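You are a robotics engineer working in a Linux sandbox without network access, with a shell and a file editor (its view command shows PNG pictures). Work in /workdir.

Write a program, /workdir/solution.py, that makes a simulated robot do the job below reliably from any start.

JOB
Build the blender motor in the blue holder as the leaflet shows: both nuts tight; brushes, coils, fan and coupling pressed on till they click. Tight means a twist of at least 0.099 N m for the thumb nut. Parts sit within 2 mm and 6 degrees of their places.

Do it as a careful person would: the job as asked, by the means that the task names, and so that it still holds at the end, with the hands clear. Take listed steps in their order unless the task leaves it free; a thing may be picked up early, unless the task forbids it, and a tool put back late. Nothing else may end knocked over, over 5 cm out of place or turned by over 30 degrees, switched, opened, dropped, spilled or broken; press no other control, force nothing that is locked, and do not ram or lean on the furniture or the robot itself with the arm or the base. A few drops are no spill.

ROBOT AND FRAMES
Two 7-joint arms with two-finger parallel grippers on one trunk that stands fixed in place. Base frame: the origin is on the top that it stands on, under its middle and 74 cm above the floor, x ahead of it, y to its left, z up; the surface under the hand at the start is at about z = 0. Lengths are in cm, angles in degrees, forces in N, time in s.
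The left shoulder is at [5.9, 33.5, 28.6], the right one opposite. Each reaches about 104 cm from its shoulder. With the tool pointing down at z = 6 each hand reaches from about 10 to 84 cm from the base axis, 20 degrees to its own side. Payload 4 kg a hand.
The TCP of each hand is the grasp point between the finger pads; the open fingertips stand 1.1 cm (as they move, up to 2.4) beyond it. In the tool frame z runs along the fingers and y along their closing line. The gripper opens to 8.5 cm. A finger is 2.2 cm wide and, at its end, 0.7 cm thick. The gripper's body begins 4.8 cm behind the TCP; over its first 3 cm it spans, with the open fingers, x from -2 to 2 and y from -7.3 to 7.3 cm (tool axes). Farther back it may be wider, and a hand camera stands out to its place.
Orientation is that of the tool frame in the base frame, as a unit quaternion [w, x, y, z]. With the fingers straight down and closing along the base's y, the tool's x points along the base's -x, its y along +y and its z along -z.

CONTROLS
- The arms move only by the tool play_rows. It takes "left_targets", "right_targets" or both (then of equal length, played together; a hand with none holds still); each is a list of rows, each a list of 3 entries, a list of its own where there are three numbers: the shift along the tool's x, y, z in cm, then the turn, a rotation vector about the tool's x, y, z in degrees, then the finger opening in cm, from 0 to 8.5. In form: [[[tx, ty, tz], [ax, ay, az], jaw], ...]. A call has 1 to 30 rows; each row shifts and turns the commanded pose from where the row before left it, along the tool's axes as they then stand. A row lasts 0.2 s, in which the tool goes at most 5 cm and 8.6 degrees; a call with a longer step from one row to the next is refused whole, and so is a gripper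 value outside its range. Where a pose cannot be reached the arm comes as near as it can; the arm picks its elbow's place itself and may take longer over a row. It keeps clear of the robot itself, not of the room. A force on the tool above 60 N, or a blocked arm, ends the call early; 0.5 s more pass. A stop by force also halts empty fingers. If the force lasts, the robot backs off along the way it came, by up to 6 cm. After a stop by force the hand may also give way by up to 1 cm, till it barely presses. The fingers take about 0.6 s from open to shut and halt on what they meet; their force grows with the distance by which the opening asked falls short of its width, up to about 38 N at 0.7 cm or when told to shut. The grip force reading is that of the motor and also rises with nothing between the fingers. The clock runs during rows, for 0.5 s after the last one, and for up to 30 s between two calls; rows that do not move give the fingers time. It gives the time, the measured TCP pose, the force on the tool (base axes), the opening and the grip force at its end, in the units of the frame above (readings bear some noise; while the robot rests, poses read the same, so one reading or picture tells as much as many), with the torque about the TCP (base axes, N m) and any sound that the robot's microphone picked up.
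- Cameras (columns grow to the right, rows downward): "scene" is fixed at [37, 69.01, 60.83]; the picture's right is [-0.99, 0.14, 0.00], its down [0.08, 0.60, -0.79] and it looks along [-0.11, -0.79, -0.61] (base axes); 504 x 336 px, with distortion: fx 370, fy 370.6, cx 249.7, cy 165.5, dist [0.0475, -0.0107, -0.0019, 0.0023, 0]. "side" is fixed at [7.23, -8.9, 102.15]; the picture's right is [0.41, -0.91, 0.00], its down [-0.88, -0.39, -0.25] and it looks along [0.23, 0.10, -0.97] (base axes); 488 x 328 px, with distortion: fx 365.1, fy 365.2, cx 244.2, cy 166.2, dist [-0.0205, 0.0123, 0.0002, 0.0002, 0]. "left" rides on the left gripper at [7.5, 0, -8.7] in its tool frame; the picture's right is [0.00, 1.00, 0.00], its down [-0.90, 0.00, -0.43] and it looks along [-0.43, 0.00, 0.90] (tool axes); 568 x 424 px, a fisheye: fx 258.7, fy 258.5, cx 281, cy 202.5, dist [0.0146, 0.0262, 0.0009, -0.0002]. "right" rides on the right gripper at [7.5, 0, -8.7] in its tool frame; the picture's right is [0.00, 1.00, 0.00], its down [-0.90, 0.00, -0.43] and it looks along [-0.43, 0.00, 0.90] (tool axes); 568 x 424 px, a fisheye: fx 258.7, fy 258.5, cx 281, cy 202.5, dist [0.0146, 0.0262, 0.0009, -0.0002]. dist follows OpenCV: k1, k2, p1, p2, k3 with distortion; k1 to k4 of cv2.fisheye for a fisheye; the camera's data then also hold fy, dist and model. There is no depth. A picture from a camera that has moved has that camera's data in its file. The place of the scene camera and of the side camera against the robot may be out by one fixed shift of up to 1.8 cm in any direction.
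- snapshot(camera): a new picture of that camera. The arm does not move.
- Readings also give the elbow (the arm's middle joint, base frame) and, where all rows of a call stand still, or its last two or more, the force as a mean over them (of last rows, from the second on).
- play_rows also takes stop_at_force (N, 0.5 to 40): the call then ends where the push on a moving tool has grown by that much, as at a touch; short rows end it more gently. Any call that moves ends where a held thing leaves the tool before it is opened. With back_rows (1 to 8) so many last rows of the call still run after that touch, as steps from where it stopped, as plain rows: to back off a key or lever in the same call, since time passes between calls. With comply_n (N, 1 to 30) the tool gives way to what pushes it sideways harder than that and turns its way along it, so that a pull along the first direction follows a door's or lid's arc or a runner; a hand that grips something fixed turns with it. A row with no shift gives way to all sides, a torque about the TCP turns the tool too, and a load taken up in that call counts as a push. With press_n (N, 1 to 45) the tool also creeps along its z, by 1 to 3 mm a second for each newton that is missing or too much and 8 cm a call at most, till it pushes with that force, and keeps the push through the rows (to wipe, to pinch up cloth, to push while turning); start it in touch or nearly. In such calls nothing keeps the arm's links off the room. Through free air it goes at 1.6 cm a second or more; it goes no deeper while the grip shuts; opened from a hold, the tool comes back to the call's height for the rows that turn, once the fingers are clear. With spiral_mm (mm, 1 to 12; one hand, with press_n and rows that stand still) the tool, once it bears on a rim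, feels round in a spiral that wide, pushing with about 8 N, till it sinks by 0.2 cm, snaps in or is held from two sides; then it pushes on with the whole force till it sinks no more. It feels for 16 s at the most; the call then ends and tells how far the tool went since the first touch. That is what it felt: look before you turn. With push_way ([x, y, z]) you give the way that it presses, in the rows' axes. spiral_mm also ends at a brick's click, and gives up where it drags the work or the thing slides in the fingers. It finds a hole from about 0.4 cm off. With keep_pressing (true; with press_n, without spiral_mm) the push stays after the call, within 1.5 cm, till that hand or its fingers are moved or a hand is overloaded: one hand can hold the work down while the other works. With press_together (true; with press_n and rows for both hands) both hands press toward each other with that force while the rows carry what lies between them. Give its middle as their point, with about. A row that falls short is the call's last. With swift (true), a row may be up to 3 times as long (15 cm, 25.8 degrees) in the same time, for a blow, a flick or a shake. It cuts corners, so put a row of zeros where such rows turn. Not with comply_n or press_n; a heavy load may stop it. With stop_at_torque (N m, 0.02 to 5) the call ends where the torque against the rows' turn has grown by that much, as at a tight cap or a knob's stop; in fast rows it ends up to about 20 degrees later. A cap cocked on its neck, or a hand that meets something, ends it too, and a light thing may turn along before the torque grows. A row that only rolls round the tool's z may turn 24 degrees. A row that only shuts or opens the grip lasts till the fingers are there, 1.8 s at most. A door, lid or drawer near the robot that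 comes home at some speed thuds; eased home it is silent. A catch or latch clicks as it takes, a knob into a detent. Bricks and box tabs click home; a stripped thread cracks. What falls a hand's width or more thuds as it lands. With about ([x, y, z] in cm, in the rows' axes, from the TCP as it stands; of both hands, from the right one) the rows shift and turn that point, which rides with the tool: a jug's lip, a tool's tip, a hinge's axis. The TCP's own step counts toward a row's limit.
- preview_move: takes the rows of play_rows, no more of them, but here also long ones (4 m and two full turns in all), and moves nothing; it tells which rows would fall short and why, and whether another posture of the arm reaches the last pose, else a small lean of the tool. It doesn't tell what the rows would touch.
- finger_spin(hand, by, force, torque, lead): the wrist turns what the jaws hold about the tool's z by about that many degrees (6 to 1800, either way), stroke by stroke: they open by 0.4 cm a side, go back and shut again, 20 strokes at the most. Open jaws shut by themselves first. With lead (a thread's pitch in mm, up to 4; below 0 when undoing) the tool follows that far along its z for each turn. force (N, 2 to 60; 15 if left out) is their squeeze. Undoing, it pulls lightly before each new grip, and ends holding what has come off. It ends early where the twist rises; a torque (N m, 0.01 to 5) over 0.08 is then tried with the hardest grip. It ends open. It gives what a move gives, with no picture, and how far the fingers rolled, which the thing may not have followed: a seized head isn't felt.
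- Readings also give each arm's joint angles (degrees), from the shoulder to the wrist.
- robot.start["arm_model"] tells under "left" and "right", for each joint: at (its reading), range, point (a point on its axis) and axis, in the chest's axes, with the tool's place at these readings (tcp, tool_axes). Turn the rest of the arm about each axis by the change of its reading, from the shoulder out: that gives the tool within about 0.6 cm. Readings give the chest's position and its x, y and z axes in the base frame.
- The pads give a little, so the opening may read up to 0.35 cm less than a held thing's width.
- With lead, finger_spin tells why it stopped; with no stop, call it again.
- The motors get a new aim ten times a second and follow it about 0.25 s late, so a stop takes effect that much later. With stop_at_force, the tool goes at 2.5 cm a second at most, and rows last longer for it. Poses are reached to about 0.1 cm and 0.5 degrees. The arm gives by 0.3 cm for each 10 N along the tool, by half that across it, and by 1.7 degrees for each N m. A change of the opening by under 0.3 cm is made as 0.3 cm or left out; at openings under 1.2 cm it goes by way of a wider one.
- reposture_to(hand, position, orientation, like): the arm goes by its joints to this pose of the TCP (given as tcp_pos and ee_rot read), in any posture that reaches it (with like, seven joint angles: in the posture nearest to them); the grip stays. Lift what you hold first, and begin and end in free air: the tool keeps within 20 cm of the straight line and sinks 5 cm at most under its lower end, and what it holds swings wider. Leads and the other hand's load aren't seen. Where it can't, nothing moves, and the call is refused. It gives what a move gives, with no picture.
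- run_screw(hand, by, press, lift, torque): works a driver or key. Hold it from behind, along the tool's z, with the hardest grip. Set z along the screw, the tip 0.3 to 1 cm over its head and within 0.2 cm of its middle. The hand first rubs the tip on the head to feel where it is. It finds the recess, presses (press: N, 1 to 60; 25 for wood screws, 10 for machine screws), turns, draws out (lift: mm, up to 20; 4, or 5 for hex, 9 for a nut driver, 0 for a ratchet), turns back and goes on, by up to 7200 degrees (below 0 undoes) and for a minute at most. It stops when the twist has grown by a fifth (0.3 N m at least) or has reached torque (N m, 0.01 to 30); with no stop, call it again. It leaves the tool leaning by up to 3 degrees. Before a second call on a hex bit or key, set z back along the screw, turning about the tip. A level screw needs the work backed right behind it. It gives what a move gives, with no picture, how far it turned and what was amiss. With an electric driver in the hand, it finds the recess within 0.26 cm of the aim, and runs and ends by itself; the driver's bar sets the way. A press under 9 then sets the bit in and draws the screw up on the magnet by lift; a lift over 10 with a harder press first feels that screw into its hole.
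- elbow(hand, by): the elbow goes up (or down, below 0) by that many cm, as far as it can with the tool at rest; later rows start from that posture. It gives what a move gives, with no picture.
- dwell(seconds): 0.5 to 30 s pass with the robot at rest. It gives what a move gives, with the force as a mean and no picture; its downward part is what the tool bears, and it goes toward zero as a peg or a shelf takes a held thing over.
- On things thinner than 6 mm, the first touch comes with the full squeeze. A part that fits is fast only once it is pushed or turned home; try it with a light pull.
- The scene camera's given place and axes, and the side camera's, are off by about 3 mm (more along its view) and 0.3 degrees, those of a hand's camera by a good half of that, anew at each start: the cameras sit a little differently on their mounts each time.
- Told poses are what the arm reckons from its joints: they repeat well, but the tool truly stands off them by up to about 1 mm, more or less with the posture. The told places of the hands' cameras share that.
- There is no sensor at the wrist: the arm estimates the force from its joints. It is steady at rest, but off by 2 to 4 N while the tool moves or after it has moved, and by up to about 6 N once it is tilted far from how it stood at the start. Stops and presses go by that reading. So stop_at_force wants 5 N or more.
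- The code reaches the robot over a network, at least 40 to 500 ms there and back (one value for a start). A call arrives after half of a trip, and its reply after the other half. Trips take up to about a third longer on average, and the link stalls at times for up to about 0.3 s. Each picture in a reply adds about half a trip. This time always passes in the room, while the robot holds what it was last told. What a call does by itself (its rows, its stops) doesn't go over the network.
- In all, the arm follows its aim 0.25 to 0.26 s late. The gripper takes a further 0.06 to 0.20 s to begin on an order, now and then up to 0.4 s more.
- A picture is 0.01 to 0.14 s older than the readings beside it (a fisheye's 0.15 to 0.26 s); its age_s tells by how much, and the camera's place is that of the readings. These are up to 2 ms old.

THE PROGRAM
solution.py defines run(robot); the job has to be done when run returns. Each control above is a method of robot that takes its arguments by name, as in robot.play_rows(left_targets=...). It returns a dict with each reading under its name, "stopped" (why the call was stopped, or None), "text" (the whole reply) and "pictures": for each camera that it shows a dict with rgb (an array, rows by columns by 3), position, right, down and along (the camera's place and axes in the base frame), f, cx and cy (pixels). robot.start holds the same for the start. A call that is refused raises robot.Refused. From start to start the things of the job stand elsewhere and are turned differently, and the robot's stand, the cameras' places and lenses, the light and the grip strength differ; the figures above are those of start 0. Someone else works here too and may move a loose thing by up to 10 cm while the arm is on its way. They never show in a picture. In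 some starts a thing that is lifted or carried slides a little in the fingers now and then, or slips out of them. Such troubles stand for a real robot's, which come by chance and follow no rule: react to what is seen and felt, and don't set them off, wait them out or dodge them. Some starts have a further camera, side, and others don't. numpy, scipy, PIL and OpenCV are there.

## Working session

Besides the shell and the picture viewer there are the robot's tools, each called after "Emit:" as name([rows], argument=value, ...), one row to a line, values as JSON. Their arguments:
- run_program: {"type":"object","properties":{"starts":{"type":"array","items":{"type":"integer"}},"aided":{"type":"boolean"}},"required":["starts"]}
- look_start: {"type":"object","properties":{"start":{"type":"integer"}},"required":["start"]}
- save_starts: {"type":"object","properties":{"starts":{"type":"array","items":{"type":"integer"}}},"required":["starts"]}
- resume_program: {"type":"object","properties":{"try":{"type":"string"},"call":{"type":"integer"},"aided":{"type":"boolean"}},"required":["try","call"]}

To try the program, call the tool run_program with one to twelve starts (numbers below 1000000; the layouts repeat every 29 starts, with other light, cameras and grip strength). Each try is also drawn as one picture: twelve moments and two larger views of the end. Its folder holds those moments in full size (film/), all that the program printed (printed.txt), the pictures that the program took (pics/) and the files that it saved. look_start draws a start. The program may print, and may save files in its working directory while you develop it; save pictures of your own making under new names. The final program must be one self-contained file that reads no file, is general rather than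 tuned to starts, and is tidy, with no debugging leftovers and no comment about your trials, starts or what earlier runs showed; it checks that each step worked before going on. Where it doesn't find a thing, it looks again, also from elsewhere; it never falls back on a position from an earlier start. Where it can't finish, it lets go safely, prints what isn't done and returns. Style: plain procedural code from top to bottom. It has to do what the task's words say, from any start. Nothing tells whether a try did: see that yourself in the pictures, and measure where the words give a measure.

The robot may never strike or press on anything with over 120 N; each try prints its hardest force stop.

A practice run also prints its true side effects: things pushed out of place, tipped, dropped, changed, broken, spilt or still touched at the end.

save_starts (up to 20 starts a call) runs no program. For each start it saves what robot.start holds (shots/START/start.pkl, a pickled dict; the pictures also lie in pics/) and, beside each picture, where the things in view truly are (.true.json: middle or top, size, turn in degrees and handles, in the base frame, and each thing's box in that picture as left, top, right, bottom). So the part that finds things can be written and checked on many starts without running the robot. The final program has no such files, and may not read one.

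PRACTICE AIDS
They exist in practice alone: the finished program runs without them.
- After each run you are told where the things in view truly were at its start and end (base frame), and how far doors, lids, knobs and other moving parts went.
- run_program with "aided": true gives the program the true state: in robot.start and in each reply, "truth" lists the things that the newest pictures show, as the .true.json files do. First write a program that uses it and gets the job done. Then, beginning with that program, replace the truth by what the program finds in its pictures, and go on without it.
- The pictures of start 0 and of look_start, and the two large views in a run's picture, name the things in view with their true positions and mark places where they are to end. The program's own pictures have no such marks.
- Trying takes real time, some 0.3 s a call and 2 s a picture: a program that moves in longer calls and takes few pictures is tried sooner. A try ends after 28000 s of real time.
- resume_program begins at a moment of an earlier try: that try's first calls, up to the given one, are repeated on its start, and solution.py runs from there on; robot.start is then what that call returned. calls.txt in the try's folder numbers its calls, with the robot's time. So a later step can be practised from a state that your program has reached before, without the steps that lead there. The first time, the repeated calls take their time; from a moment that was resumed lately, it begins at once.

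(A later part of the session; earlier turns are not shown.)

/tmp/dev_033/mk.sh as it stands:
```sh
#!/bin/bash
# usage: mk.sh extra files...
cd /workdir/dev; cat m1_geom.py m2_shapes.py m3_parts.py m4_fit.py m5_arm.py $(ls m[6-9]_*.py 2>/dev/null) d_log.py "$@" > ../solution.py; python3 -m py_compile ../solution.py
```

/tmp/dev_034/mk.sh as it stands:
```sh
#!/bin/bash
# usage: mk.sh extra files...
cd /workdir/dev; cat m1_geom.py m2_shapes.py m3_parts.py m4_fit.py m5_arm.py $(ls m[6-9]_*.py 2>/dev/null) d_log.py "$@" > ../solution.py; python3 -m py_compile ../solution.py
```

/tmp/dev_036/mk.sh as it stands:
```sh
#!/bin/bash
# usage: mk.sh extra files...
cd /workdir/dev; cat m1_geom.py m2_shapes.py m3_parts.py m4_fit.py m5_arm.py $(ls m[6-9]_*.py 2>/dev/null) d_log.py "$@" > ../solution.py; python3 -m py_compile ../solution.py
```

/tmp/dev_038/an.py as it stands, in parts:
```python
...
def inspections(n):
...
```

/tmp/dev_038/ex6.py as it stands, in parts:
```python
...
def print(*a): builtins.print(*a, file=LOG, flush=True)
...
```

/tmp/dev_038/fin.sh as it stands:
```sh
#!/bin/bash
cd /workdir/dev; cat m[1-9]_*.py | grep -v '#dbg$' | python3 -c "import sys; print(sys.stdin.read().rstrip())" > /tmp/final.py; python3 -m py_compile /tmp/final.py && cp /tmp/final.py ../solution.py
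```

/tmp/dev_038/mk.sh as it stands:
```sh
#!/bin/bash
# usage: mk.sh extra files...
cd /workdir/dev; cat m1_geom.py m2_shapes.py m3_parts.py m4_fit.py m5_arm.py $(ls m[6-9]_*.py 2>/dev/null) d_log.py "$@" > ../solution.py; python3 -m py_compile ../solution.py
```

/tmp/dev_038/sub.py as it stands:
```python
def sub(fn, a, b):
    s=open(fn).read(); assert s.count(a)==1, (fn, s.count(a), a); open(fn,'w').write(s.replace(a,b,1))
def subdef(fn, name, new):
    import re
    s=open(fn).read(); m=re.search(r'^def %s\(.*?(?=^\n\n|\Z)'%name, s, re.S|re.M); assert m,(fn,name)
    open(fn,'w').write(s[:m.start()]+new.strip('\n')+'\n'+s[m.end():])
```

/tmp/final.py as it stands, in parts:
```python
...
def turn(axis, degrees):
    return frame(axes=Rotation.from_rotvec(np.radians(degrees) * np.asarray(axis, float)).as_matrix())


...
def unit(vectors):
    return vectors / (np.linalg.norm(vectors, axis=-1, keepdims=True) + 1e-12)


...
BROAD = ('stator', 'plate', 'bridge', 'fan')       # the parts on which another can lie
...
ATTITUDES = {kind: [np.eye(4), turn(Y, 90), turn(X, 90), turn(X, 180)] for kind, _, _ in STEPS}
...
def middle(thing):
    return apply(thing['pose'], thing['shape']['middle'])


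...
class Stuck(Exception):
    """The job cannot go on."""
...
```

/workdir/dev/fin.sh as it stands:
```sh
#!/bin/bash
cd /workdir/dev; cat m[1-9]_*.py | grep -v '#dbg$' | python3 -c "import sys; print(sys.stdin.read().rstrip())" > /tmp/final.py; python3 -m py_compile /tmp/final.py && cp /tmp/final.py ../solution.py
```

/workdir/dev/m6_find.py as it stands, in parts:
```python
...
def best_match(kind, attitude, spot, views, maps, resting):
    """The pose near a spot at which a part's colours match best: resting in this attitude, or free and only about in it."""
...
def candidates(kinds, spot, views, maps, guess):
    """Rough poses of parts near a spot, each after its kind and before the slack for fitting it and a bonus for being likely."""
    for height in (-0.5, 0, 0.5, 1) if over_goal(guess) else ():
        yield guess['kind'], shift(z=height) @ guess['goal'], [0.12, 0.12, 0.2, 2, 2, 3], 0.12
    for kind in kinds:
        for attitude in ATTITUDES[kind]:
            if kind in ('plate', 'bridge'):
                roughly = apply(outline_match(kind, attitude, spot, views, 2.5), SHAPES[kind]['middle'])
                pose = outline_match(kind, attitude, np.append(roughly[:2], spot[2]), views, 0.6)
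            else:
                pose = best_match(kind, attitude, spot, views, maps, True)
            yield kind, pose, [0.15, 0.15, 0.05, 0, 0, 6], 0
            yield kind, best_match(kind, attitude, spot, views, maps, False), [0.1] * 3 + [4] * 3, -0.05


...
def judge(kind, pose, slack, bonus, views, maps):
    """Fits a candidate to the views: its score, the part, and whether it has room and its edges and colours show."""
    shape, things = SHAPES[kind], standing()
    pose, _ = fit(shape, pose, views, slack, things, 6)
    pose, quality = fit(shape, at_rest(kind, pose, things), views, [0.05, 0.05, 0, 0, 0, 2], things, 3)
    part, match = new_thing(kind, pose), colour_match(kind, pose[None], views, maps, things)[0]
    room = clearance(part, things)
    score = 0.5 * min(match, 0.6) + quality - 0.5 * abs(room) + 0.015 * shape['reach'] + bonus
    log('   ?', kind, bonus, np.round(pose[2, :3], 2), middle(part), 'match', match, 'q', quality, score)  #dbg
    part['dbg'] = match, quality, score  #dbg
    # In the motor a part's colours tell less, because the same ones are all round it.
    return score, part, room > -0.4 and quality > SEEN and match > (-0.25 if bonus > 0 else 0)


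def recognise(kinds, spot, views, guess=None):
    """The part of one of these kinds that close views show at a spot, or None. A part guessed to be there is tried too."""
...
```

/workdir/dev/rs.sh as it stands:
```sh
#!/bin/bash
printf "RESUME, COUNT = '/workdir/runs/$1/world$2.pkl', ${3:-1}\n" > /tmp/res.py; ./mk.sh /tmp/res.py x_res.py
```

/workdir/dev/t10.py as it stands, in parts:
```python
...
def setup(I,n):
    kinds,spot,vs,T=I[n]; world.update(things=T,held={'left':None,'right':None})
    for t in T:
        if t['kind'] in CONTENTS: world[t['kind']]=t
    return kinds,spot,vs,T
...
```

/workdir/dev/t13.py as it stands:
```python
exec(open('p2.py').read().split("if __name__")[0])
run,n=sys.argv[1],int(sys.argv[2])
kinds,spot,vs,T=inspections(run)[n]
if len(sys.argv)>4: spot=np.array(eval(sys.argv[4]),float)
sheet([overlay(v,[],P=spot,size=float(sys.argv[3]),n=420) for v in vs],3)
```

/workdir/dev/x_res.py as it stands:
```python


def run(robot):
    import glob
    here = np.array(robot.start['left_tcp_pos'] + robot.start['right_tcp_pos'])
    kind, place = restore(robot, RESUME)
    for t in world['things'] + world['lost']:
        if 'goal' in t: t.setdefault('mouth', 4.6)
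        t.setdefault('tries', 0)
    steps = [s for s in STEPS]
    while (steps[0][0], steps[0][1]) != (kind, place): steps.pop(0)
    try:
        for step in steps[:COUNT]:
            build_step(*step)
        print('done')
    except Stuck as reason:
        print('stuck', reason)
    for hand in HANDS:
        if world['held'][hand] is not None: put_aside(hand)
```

```bash
cd /workdir/dev && sed -i 's/match > (-0.25 if bonus > 0 else 0)$/match > (-0.25 if bonus > 0 else 0.015)/' m6_find.py && grep -n "0.015)" m6_find.py && sed -i "s/^    steps = \[s for s in STEPS\]/    world.setdefault('hints', [])\n    steps = [s for s in STEPS]/" x_res.py && ./rs.sh 048_start378 944 1
```

```text
316:    return score, part, room > -0.4 and quality > SEEN and match > (-0.25 if bonus > 0 else 0.015)
```

Emit:
resume_program(try="048_start378", call=944, aided=true)

```text
start 378: the program ran to its end; ended at 3299 s after 577 calls; force stops 0; side effects: none; picture: runs/049_start378/film.png
truly, at the start (base frame, cm): wound stator middle [85.0, 11.4, 2.5], turned 162.0 degrees; wound rotor middle [51.2, -9.5, 6.7], turned 177.0 degrees; brush plate middle [75.5, 14.5, 1.3], turned 162.0 degrees; bridge bracket middle [82.1, 2.3, 1.6], turned 162.0 degrees; shaft bearing middle [25.6, 13.8, 0.8], turned -157.0 degrees; long spacer middle [19.7, 11.2, 1.4], turned -157.0 degrees; short spacer middle [13.7, 8.6, 0.9], turned -157.0 degrees; shaft bearing middle [28.1, 8.1, 0.8], turned -157.0 degrees; long spacer middle [22.2, 5.5, 1.4], turned -157.0 degrees; short spacer middle [16.2, 2.9, 0.9], turned -157.0 degrees; thumb nut middle [30.6, 2.4, 1.1], turned -157.0 degrees; carbon brush middle [46.2, -15.3, 0.6], turned -144.0 degrees; choke coil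 middle [74.8, -7.9, 0.6], turned 101.0 degrees; thumb nut middle [24.6, -0.2, 1.1], turned -157.0 degrees; carbon brush middle [40.3, -4.1, 0.6], turned -163.0 degrees; choke coil middle [60.7, 1.6, 0.6], turned -99.0 degrees
truly, at the end (base frame, cm): wound stator middle [50.0, 5.0, 4.4], turned -180.0 degrees; wound rotor middle [50.0, 5.0, 6.8], turned -166.0 degrees; brush plate middle [50.0, 5.0, 6.9], turned -180.0 degrees; bridge bracket middle [48.9, 5.2, 11.7], turned 178.0 degrees; shaft bearing middle [25.6, 13.8, 0.8], turned -157.0 degrees; long spacer middle [47.8, 5.0, 2.1], turned -167.0 degrees; short spacer middle [47.8, 5.0, 6.2], turned 45.0 degrees; shaft bearing middle [50.0, 5.0, 1.5], turned 149.0 degrees; long spacer middle [52.3, 5.0, 2.1], turned 176.0 degrees; short spacer middle [52.3, 5.0, 6.2], turned 180.0 degrees; thumb nut middle [30.6, 2.4, 1.1], turned -157.0 degrees; carbon brush middle [50.0, 3.2, 7.4], turned 0.0 degrees; choke coil middle [74.8, -7.9, 0.6], turned 101.0 degrees; thumb nut middle [24.6, -0.2, 1.1], turned -157.0 degrees; carbon brush middle [50.0, 6.9, 7.4], turned 0.0 degrees; choke coil middle [60.7, 1.6, 0.6], turned -99.0 degrees
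stuck no bridge was found
```

```bash
cd /workdir/dev; grep -v "^ \. " ../runs/049_start378/log.txt | sed 's/array(//g; s/  */ /g' | cut -c1-150 | head -60
```

```text
=== step bridge 0 call 944
vantage [49.93 5.14 8.25] (np.float64(18.081089082049015), 'right')
 . 945 t1877 play r 2 [ 17.85 -77.25 49.47] F [ 0. -0. 2.] w 8.53 0.1 
 . 946 t1880 repo l 0 [57.15 20.64 32.32] F [ 2. -3. -1.] w 6.52 0.1 [ 15 21 -8 80 17 67 -34] 
 . 947 t1883 repo l 0 [51.8 33.05 49.46] F [ 2. -2. -2.] w 6.52 0.1 [ -7 15 -10 55 3 100 -2] 
 . 948 t1886 repo l 0 [42.31 61.11 49.35] F [ 3. -3. -0.] w 6.52 0.1 [-41 15 -5 55 2 100 -1] 
 . 949 t1888 repo l 0 [17.83 77.28 49.48] F [ 3. -3. 0.] w 6.52 0.0 [-74 15 3 55 -1 100 1] 
 . 950 t1891 repo r 0 [ 42.29 -60.94 49.49] F [ 2. -1. 1.] w 8.53 0.0 [-38 15 -1 55 0 100 0] 
 . 951 t1894 repo r 0 [ 51.8 -33.01 49.58] F [ 1. -1. 2.] w 8.53 0.0 [ -1 15 -1 54 0 100 0] 
 . 952 t1897 repo r 0 [42.3 7.63 14.47] F [ 1. -0. 2.] w 8.53 0.0 [43 41 -9 79 7 61 7] 
 . view 0 right
 . 954 t1899 play r 2 [42.28 7.64 14.45] F [ 1. -0. 2.] w 8.53 0.1 
 . 955 t1901 repo r 0 [44.69 -3.32 15.97] F [2. 0. 2.] w 8.53 0.1 [ 31 33 -10 91 6 57 17] 
 . view 1 right
 . 957 t1903 play r 2 [44.7 -3.28 15.93] F [1. 0. 1.] w 8.53 0.0 
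 . 958 t1904 play r 3 [44.66 -3.27 20. ] F [ 2. -1. 1.] w 8.53 0.0 
 . 959 t1907 repo r 0 [55.36 0.15 19.99] F [ 1. -0. 2.] w 8.53 0.1 [30 44 -7 61 5 75 23] 
 . 960 t1908 play r 3 [55.32 0.12 14.46] F [ 1. -0. 0.] w 8.53 0.0 
 . view 2 right
fit holder [0, 1, 2] [50.03 4.98 -0. ] moved [ 0.1 -0.15 0. ] [ 0. 0. -0.25] q 0.617
 ? guess bridge 0.23
 ? bridge 0.12 [ 0. -0. 1.] [50.1 5.2 7.57] match -0.579 q 0.332 -0.057
 ? bridge 0.12 [ 0. -0. 1.] [50.1 5.19 8.15] match -0.546 q 0.32 0.105
 ? bridge 0.12 [-0. -0. 1.] [50.1 5.16 8.81] match -0.51 q 0.298 0.118
 ? bridge 0.12 [-0. -0. 1.] [50.01 5.21 9.15] match -0.445 q 0.284 0.121
outline bridge [0. 0. 1.] 0.137 [50.73 5.84 8.74] 68.0
outline bridge [0. 0. 1.] 0.109 [51.03 5.44 7.1 ] 20.0
 ? bridge 0 [ 0. -0. 1.] [50.86 5.38 8.26] match -0.648 q 0.283 -0.113
 ? bridge -0.05 [ 0.34 -0.17 0.92] [48.86 5.17 11.65] match 0.354 q 0.326 0.376
outline bridge [0. 0.54 0.84] 0.119 [51.06 3.82 9.09] -168.0
outline bridge [0. 0.54 0.84] 0.124 [51.12 4.01 7.45] -172.0
 ? bridge 0 [0. 0.54 0.84] [51.05 4.56 8.39] match -0.503 q 0.264 -0.091
 ? bridge -0.05 [0.26 0.43 0.86] [48.92 4.9 11.21] match 0.287 q 0.3 0.315
outline bridge [ 0. 0. -1.] 0.192 [50.83 6.34 11.04] 64.0
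outline bridge [ 0. 0. -1.] 0.171 [50.53 6.54 9.4 ] 56.0
 ? bridge 0 [-0. -0. -1.] [50.52 6.54 8.26] match -0.535 q 0.283 -0.222
 ? bridge -0.05 [-0.47 -0.13 -0.87] [48.35 5.06 11.76] match 0.105 q 0.281 0.212
outline bridge [-0.8 0.6 0. ] 0.16 [49.28 6.37 11.18] -114.0
outline bridge [-0.8 0.6 0. ] 0.139 [49.25 5.8 9.54] -118.0
 ? bridge 0 [-0.8 0.6 0. ] [48.26 6.06 9.56] match -0.136 q 0.27 0.148
 ? bridge -0.05 [-0.91 0.41 0.04] [48.86 5.12 11.41] match 0.203 q 0.287 0.212
outline bridge [-0.8 -0.6 0. ] 0.182 [50.02 4.82 11.18] -74.0
outline bridge [-0.8 -0.6 0. ] 0.135 [50.43 5.97 9.54] -170.0
 ? bridge 0 [-0.8 -0.6 -0. ] [50.82 5.17 9.55] match -0.281 q 0.311 -0.145
 ? bridge -0.05 [-0.68 -0.69 -0.25] [48.41 5.18 11.72] match 0.24 q 0.337 0.271
 ? bridge -0.05 [ 0.36 -0.15 0.92] [48.83 5.2 11.65] match 0.331 q 0.34 0.378
 ? bridge -0.05 [ 0.32 -0.16 0.93] [48.73 5.26 11.62] match 0.293 q 0.334 0.354
 ? bridge -0.05 [ 0.36 -0.15 0.92] [48.83 5.19 11.65] match 0.334 q 0.338 0.378
 ? bridge -0.05 [0.28 0.45 0.84] [48.86 4.86 11.26] match 0.303 q 0.299 0.325
 ? bridge -0.05 [0.26 0.49 0.83] [48.86 4.87 11.32] match 0.337 q 0.314 0.354
 ? bridge -0.05 [0.26 0.49 0.83] [48.86 4.87 11.32] match 0.337 q 0.315 0.355
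inspect [49.93 5.14 8.25] None
vantage [48.8 5.14 12.64] (np.float64(6.083355570077761), 'right')
 . 962 t1920 play r 2 [55.31 0.12 14.43] F [ 1. -0. 0.] w 8.53 0.1 
 . 963 t1922 play r 3 [55.38 0.12 20.09] F [ 1. -1. 0.] w 8.53 0.2 
 . 964 t1924 repo r 0 [41.2 7.67 20.02] F [ 2. -3. 2.] w 8.53 0.0 [44 36 -9 76 6 68 7] 
 . 965 t1925 play r 2 [41.15 7.65 18.79] F [ 2. -1. 2.] w 8.53 0.0 
 . view 3 right
 . 967 t1927 play r 2 [41.15 7.65 18.81] F [ 2. -1. 2.] w 8.53 0.0 
 . 968 t1929 repo r 0 [43.58 -3.3 20.34] F [ 0. -1. 2.] w 8.53 0.0 [32 29 -9 89 5 63 18] 
```

```bash
cd /workdir/dev && grep -v "^ \. \|^outline" ../runs/049_start378/log.txt | sed 's/array(//g; s/  */ /g' | cut -c1-150 | sed -n '/^vantage \[48.8/,/^inspect/p' | head -40;  PYTHONPATH=.:$PYTHONPATH python3 t13.py 049_start378 1 12
```

```text
vantage [48.8 5.14 12.64] (np.float64(6.083355570077761), 'right')
 . 962 t1920 play r 2 [55.31 0.12 14.43] F [ 1. -0. 0.] w 8.53 0.1 
 . 963 t1922 play r 3 [55.38 0.12 20.09] F [ 1. -1. 0.] w 8.53 0.2 
 . 964 t1924 repo r 0 [41.2 7.67 20.02] F [ 2. -3. 2.] w 8.53 0.0 [44 36 -9 76 6 68 7] 
 . 965 t1925 play r 2 [41.15 7.65 18.79] F [ 2. -1. 2.] w 8.53 0.0 
 . view 3 right
 . 967 t1927 play r 2 [41.15 7.65 18.81] F [ 2. -1. 2.] w 8.53 0.0 
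 . 968 t1929 repo r 0 [43.58 -3.3 20.34] F [ 0. -1. 2.] w 8.53 0.0 [32 29 -9 89 5 63 18] 
 . view 4 right
 . 970 t1931 play r 2 [43.57 -3.26 20.32] F [ 0. -1. 2.] w 8.53 0.1 
 . 971 t1933 repo r 0 [54.19 0.13 18.84] F [ 1. -0. 1.] w 8.53 0.0 [31 43 -8 65 6 72 22] 
 . view 5 right
fit holder [3, 4, 5] [50.05 5. -0. ] moved [0.02 0.02 0. ] [ 0. 0. -0.1] q 0.642
 ? bridge 0 [-0. 0. 1.] [48.05 5.46 8.25] match -0.309 q 0.321 -0.108
 ? bridge -0.05 [-0.18 0.35 0.92] [48.8 5.1 11.21] match 0.334 q 0.291 0.33
 ? bridge 0 [-0. 0.54 0.84] [48.97 5.57 9.77] match -0.112 q 0.34 0.206
 ? bridge -0.05 [-0.07 0.43 0.9 ] [48.88 5.17 11.18] match 0.298 q 0.313 0.336
 ? bridge 0 [ 0. -0. -1.] [51.25 5.35 8.25] match -0.639 q 0.282 -0.323
 ? bridge -0.05 [ 0.02 0.22 -0.97] [48.5 5.18 12.53] match 0.356 q 0.284 0.314
 ? bridge 0 [-0.8 0.6 0. ] [48.21 5.09 9.56] match 0.013 q 0.332 0.264
 ? bridge -0.05 [-0.94 0.22 0.25] [49.01 5.24 11.9 ] match 0.337 q 0.34 0.387
 ? bridge 0 [-0.8 -0.6 0. ] [51.24 4.76 9.13] match -0.546 q 0.316 -0.01
 ? bridge -0.05 [-0.94 -0.29 -0.2 ] [47.81 5.44 11.81] match 0.252 q 0.351 0.366
 ? bridge -0.05 [-0.94 0.21 0.27] [49.14 5.18 11.77] match 0.301 q 0.353 0.408
 ? bridge -0.05 [-0.93 0.31 0.22] [49.18 5.02 11.78] match 0.217 q 0.362 0.358
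 ? bridge -0.05 [-0.94 0.24 0.25] [49.15 5.2 11.78] match 0.28 q 0.365 0.406
 ? bridge -0.05 [-0.94 -0.29 -0.2 ] [47.81 5.44 11.81] match 0.257 q 0.348 0.367
 ? bridge -0.05 [-0.95 -0.29 -0.1 ] [47.85 5.44 11.8 ] match 0.208 q 0.354 0.364
 ? bridge -0.05 [-0.94 -0.29 -0.2 ] [47.83 5.45 11.83] match 0.261 q 0.347 0.368
inspect [48.8 5.14 12.64] None
```

View /tmp/v.png

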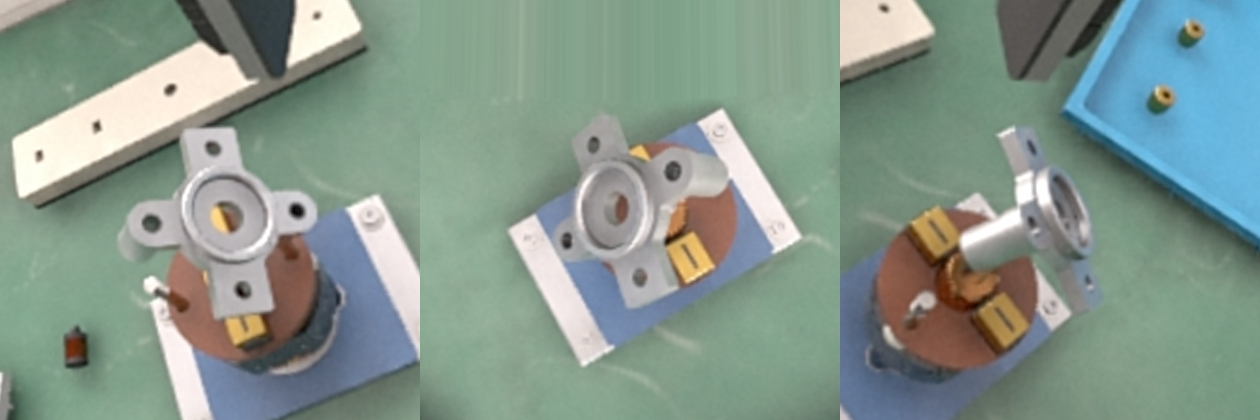

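```bash
cd /workdir/dev && cat > /tmp/ed.py <<'E'
from sub import *
sub('m6_find.py','''            yield kind, best_match(kind, attitude, spot, views, maps, False), [0.1] * 3 + [4] * 3, -0.05
''','''        for attitude in ATTITUDES[kind] + [turn(axis, 40) for axis in (X, Y, unit(X + Y), unit(X - Y)) if kind in BROAD]:
            yield kind, best_match(kind, attitude, spot, views, maps, False), [0.1] * 3 + [4] * 3, -0.05
''')
E
PYTHONPATH=.:$PYTHONPATH python3 /tmp/ed.py; cat > /tmp/q5.py <<'E'
exec(open('t10.py').read().split('def judge')[0])
import time
for run,n in (('049_start378',0),('049_start378',1),('048_start378',12)):
    I=inspections(run); kinds,spot,vs,T=setup(I,n); t0=time.time()
    p=recognise(kinds,spot,vs); print(run,n,spot,p and (middle(p).round(2),p['pose'][2,:3].round(2),np.round(p['dbg'],2)),round(time.time()-t0))
E
PYTHONPATH=.:$PYTHONPATH python3 /tmp/q5.py
```

```text
049_start378 0 [49.93   5.135  8.25 ] None 10
049_start378 1 [48.805  5.144 12.64 ] (array([48.91,  5.23, 11.77]), array([-0.62,  0.19,  0.76]), array([0.48, 0.7 , 0.87])) 10
048_start378 12 [49.93   5.135  8.25 ] None 10
```

```bash
cd /workdir/dev && cat >> x_res.py <<'E'


def search_bench(kind):
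    raise Stuck('would search the bench')
E
./rs.sh 048_start378 944 1
```

```text
(no output)
```

Emit:
resume_program(try="048_start378", call=944, aided=true)

```text
start 378: the program ran to its end; ended at 2067 s after 99 calls; force stops 0; side effects: none; picture: runs/050_start378/film.png
truly, at the start (base frame, cm): wound stator middle [85.0, 11.4, 2.5], turned 162.0 degrees; wound rotor middle [51.2, -9.5, 6.7], turned 177.0 degrees; brush plate middle [75.5, 14.5, 1.3], turned 162.0 degrees; bridge bracket middle [82.1, 2.3, 1.6], turned 162.0 degrees; shaft bearing middle [25.6, 13.8, 0.8], turned -157.0 degrees; long spacer middle [19.7, 11.2, 1.4], turned -157.0 degrees; short spacer middle [13.7, 8.6, 0.9], turned -157.0 degrees; shaft bearing middle [28.1, 8.1, 0.8], turned -157.0 degrees; long spacer middle [22.2, 5.5, 1.4], turned -157.0 degrees; short spacer middle [16.2, 2.9, 0.9], turned -157.0 degrees; thumb nut middle [30.6, 2.4, 1.1], turned -157.0 degrees; carbon brush middle [46.2, -15.3, 0.6], turned -144.0 degrees; choke coil middle [74.8, -7.9, 0.6], turned 101.0 degrees; thumb nut middle [24.6, -0.2, 1.1], turned -157.0 degrees; carbon brush middle [40.3, -4.1, 0.6], turned -163.0 degrees; choke coil middle [60.7, 1.6, 0.6], turned -99.0 degrees
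truly, at the end (base frame, cm): wound stator middle [50.0, 5.0, 4.4], turned -180.0 degrees; wound rotor middle [50.0, 5.0, 6.8], turned -166.0 degrees; brush plate middle [50.0, 5.0, 6.9], turned -180.0 degrees; bridge bracket middle [50.0, 5.0, 8.2], turned 0.0 degrees; shaft bearing middle [25.6, 13.8, 0.8], turned -157.0 degrees; long spacer middle [47.8, 5.0, 2.1], turned -167.0 degrees; long spacer middle [52.3, 5.0, 2.1], turned 176.0 degrees; thumb nut middle [30.6, 2.4, 1.1], turned -157.0 degrees; carbon brush middle [50.0, 3.2, 7.4], turned 0.0 degrees; choke coil middle [74.8, -7.9, 0.6], turned 101.0 degrees; thumb nut middle [24.6, -0.2, 1.1], turned -157.0 degrees; carbon brush middle [50.0, 6.9, 7.4], turned 0.0 degrees; choke coil middle [60.7, 1.6, 0.6], turned -99.0 degrees; cooling fan middle [72.6, 5.4, 0.9], turned 162.0 degrees; star coupling middle [18.7, -2.8, 1.3], turned -157.0 degrees; front bracket middle [50.0, 5.0, 5.2], turned 180.0 degrees
done
```

```bash
cd /workdir/dev && ./fin.sh; python3 lint.py; awk 'length>130' /tmp/final.py; grep -n "dbg\|log(" /tmp/final.py | head; cp /tmp/final.py /tmp/solution_051.py; rm -rf /tmp/dev_051; mkdir /tmp/dev_051; cp m[1-9]_*.py /tmp/dev_051; wc -l ../solution.py
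```

```text
unused top ['run']
855:        traits = np.stack([np.log(grey + 0.03), (red - green) / (grey + 0.1), (blue - green) / (grey + 0.1)], -1)
1959 ../solution.py
```

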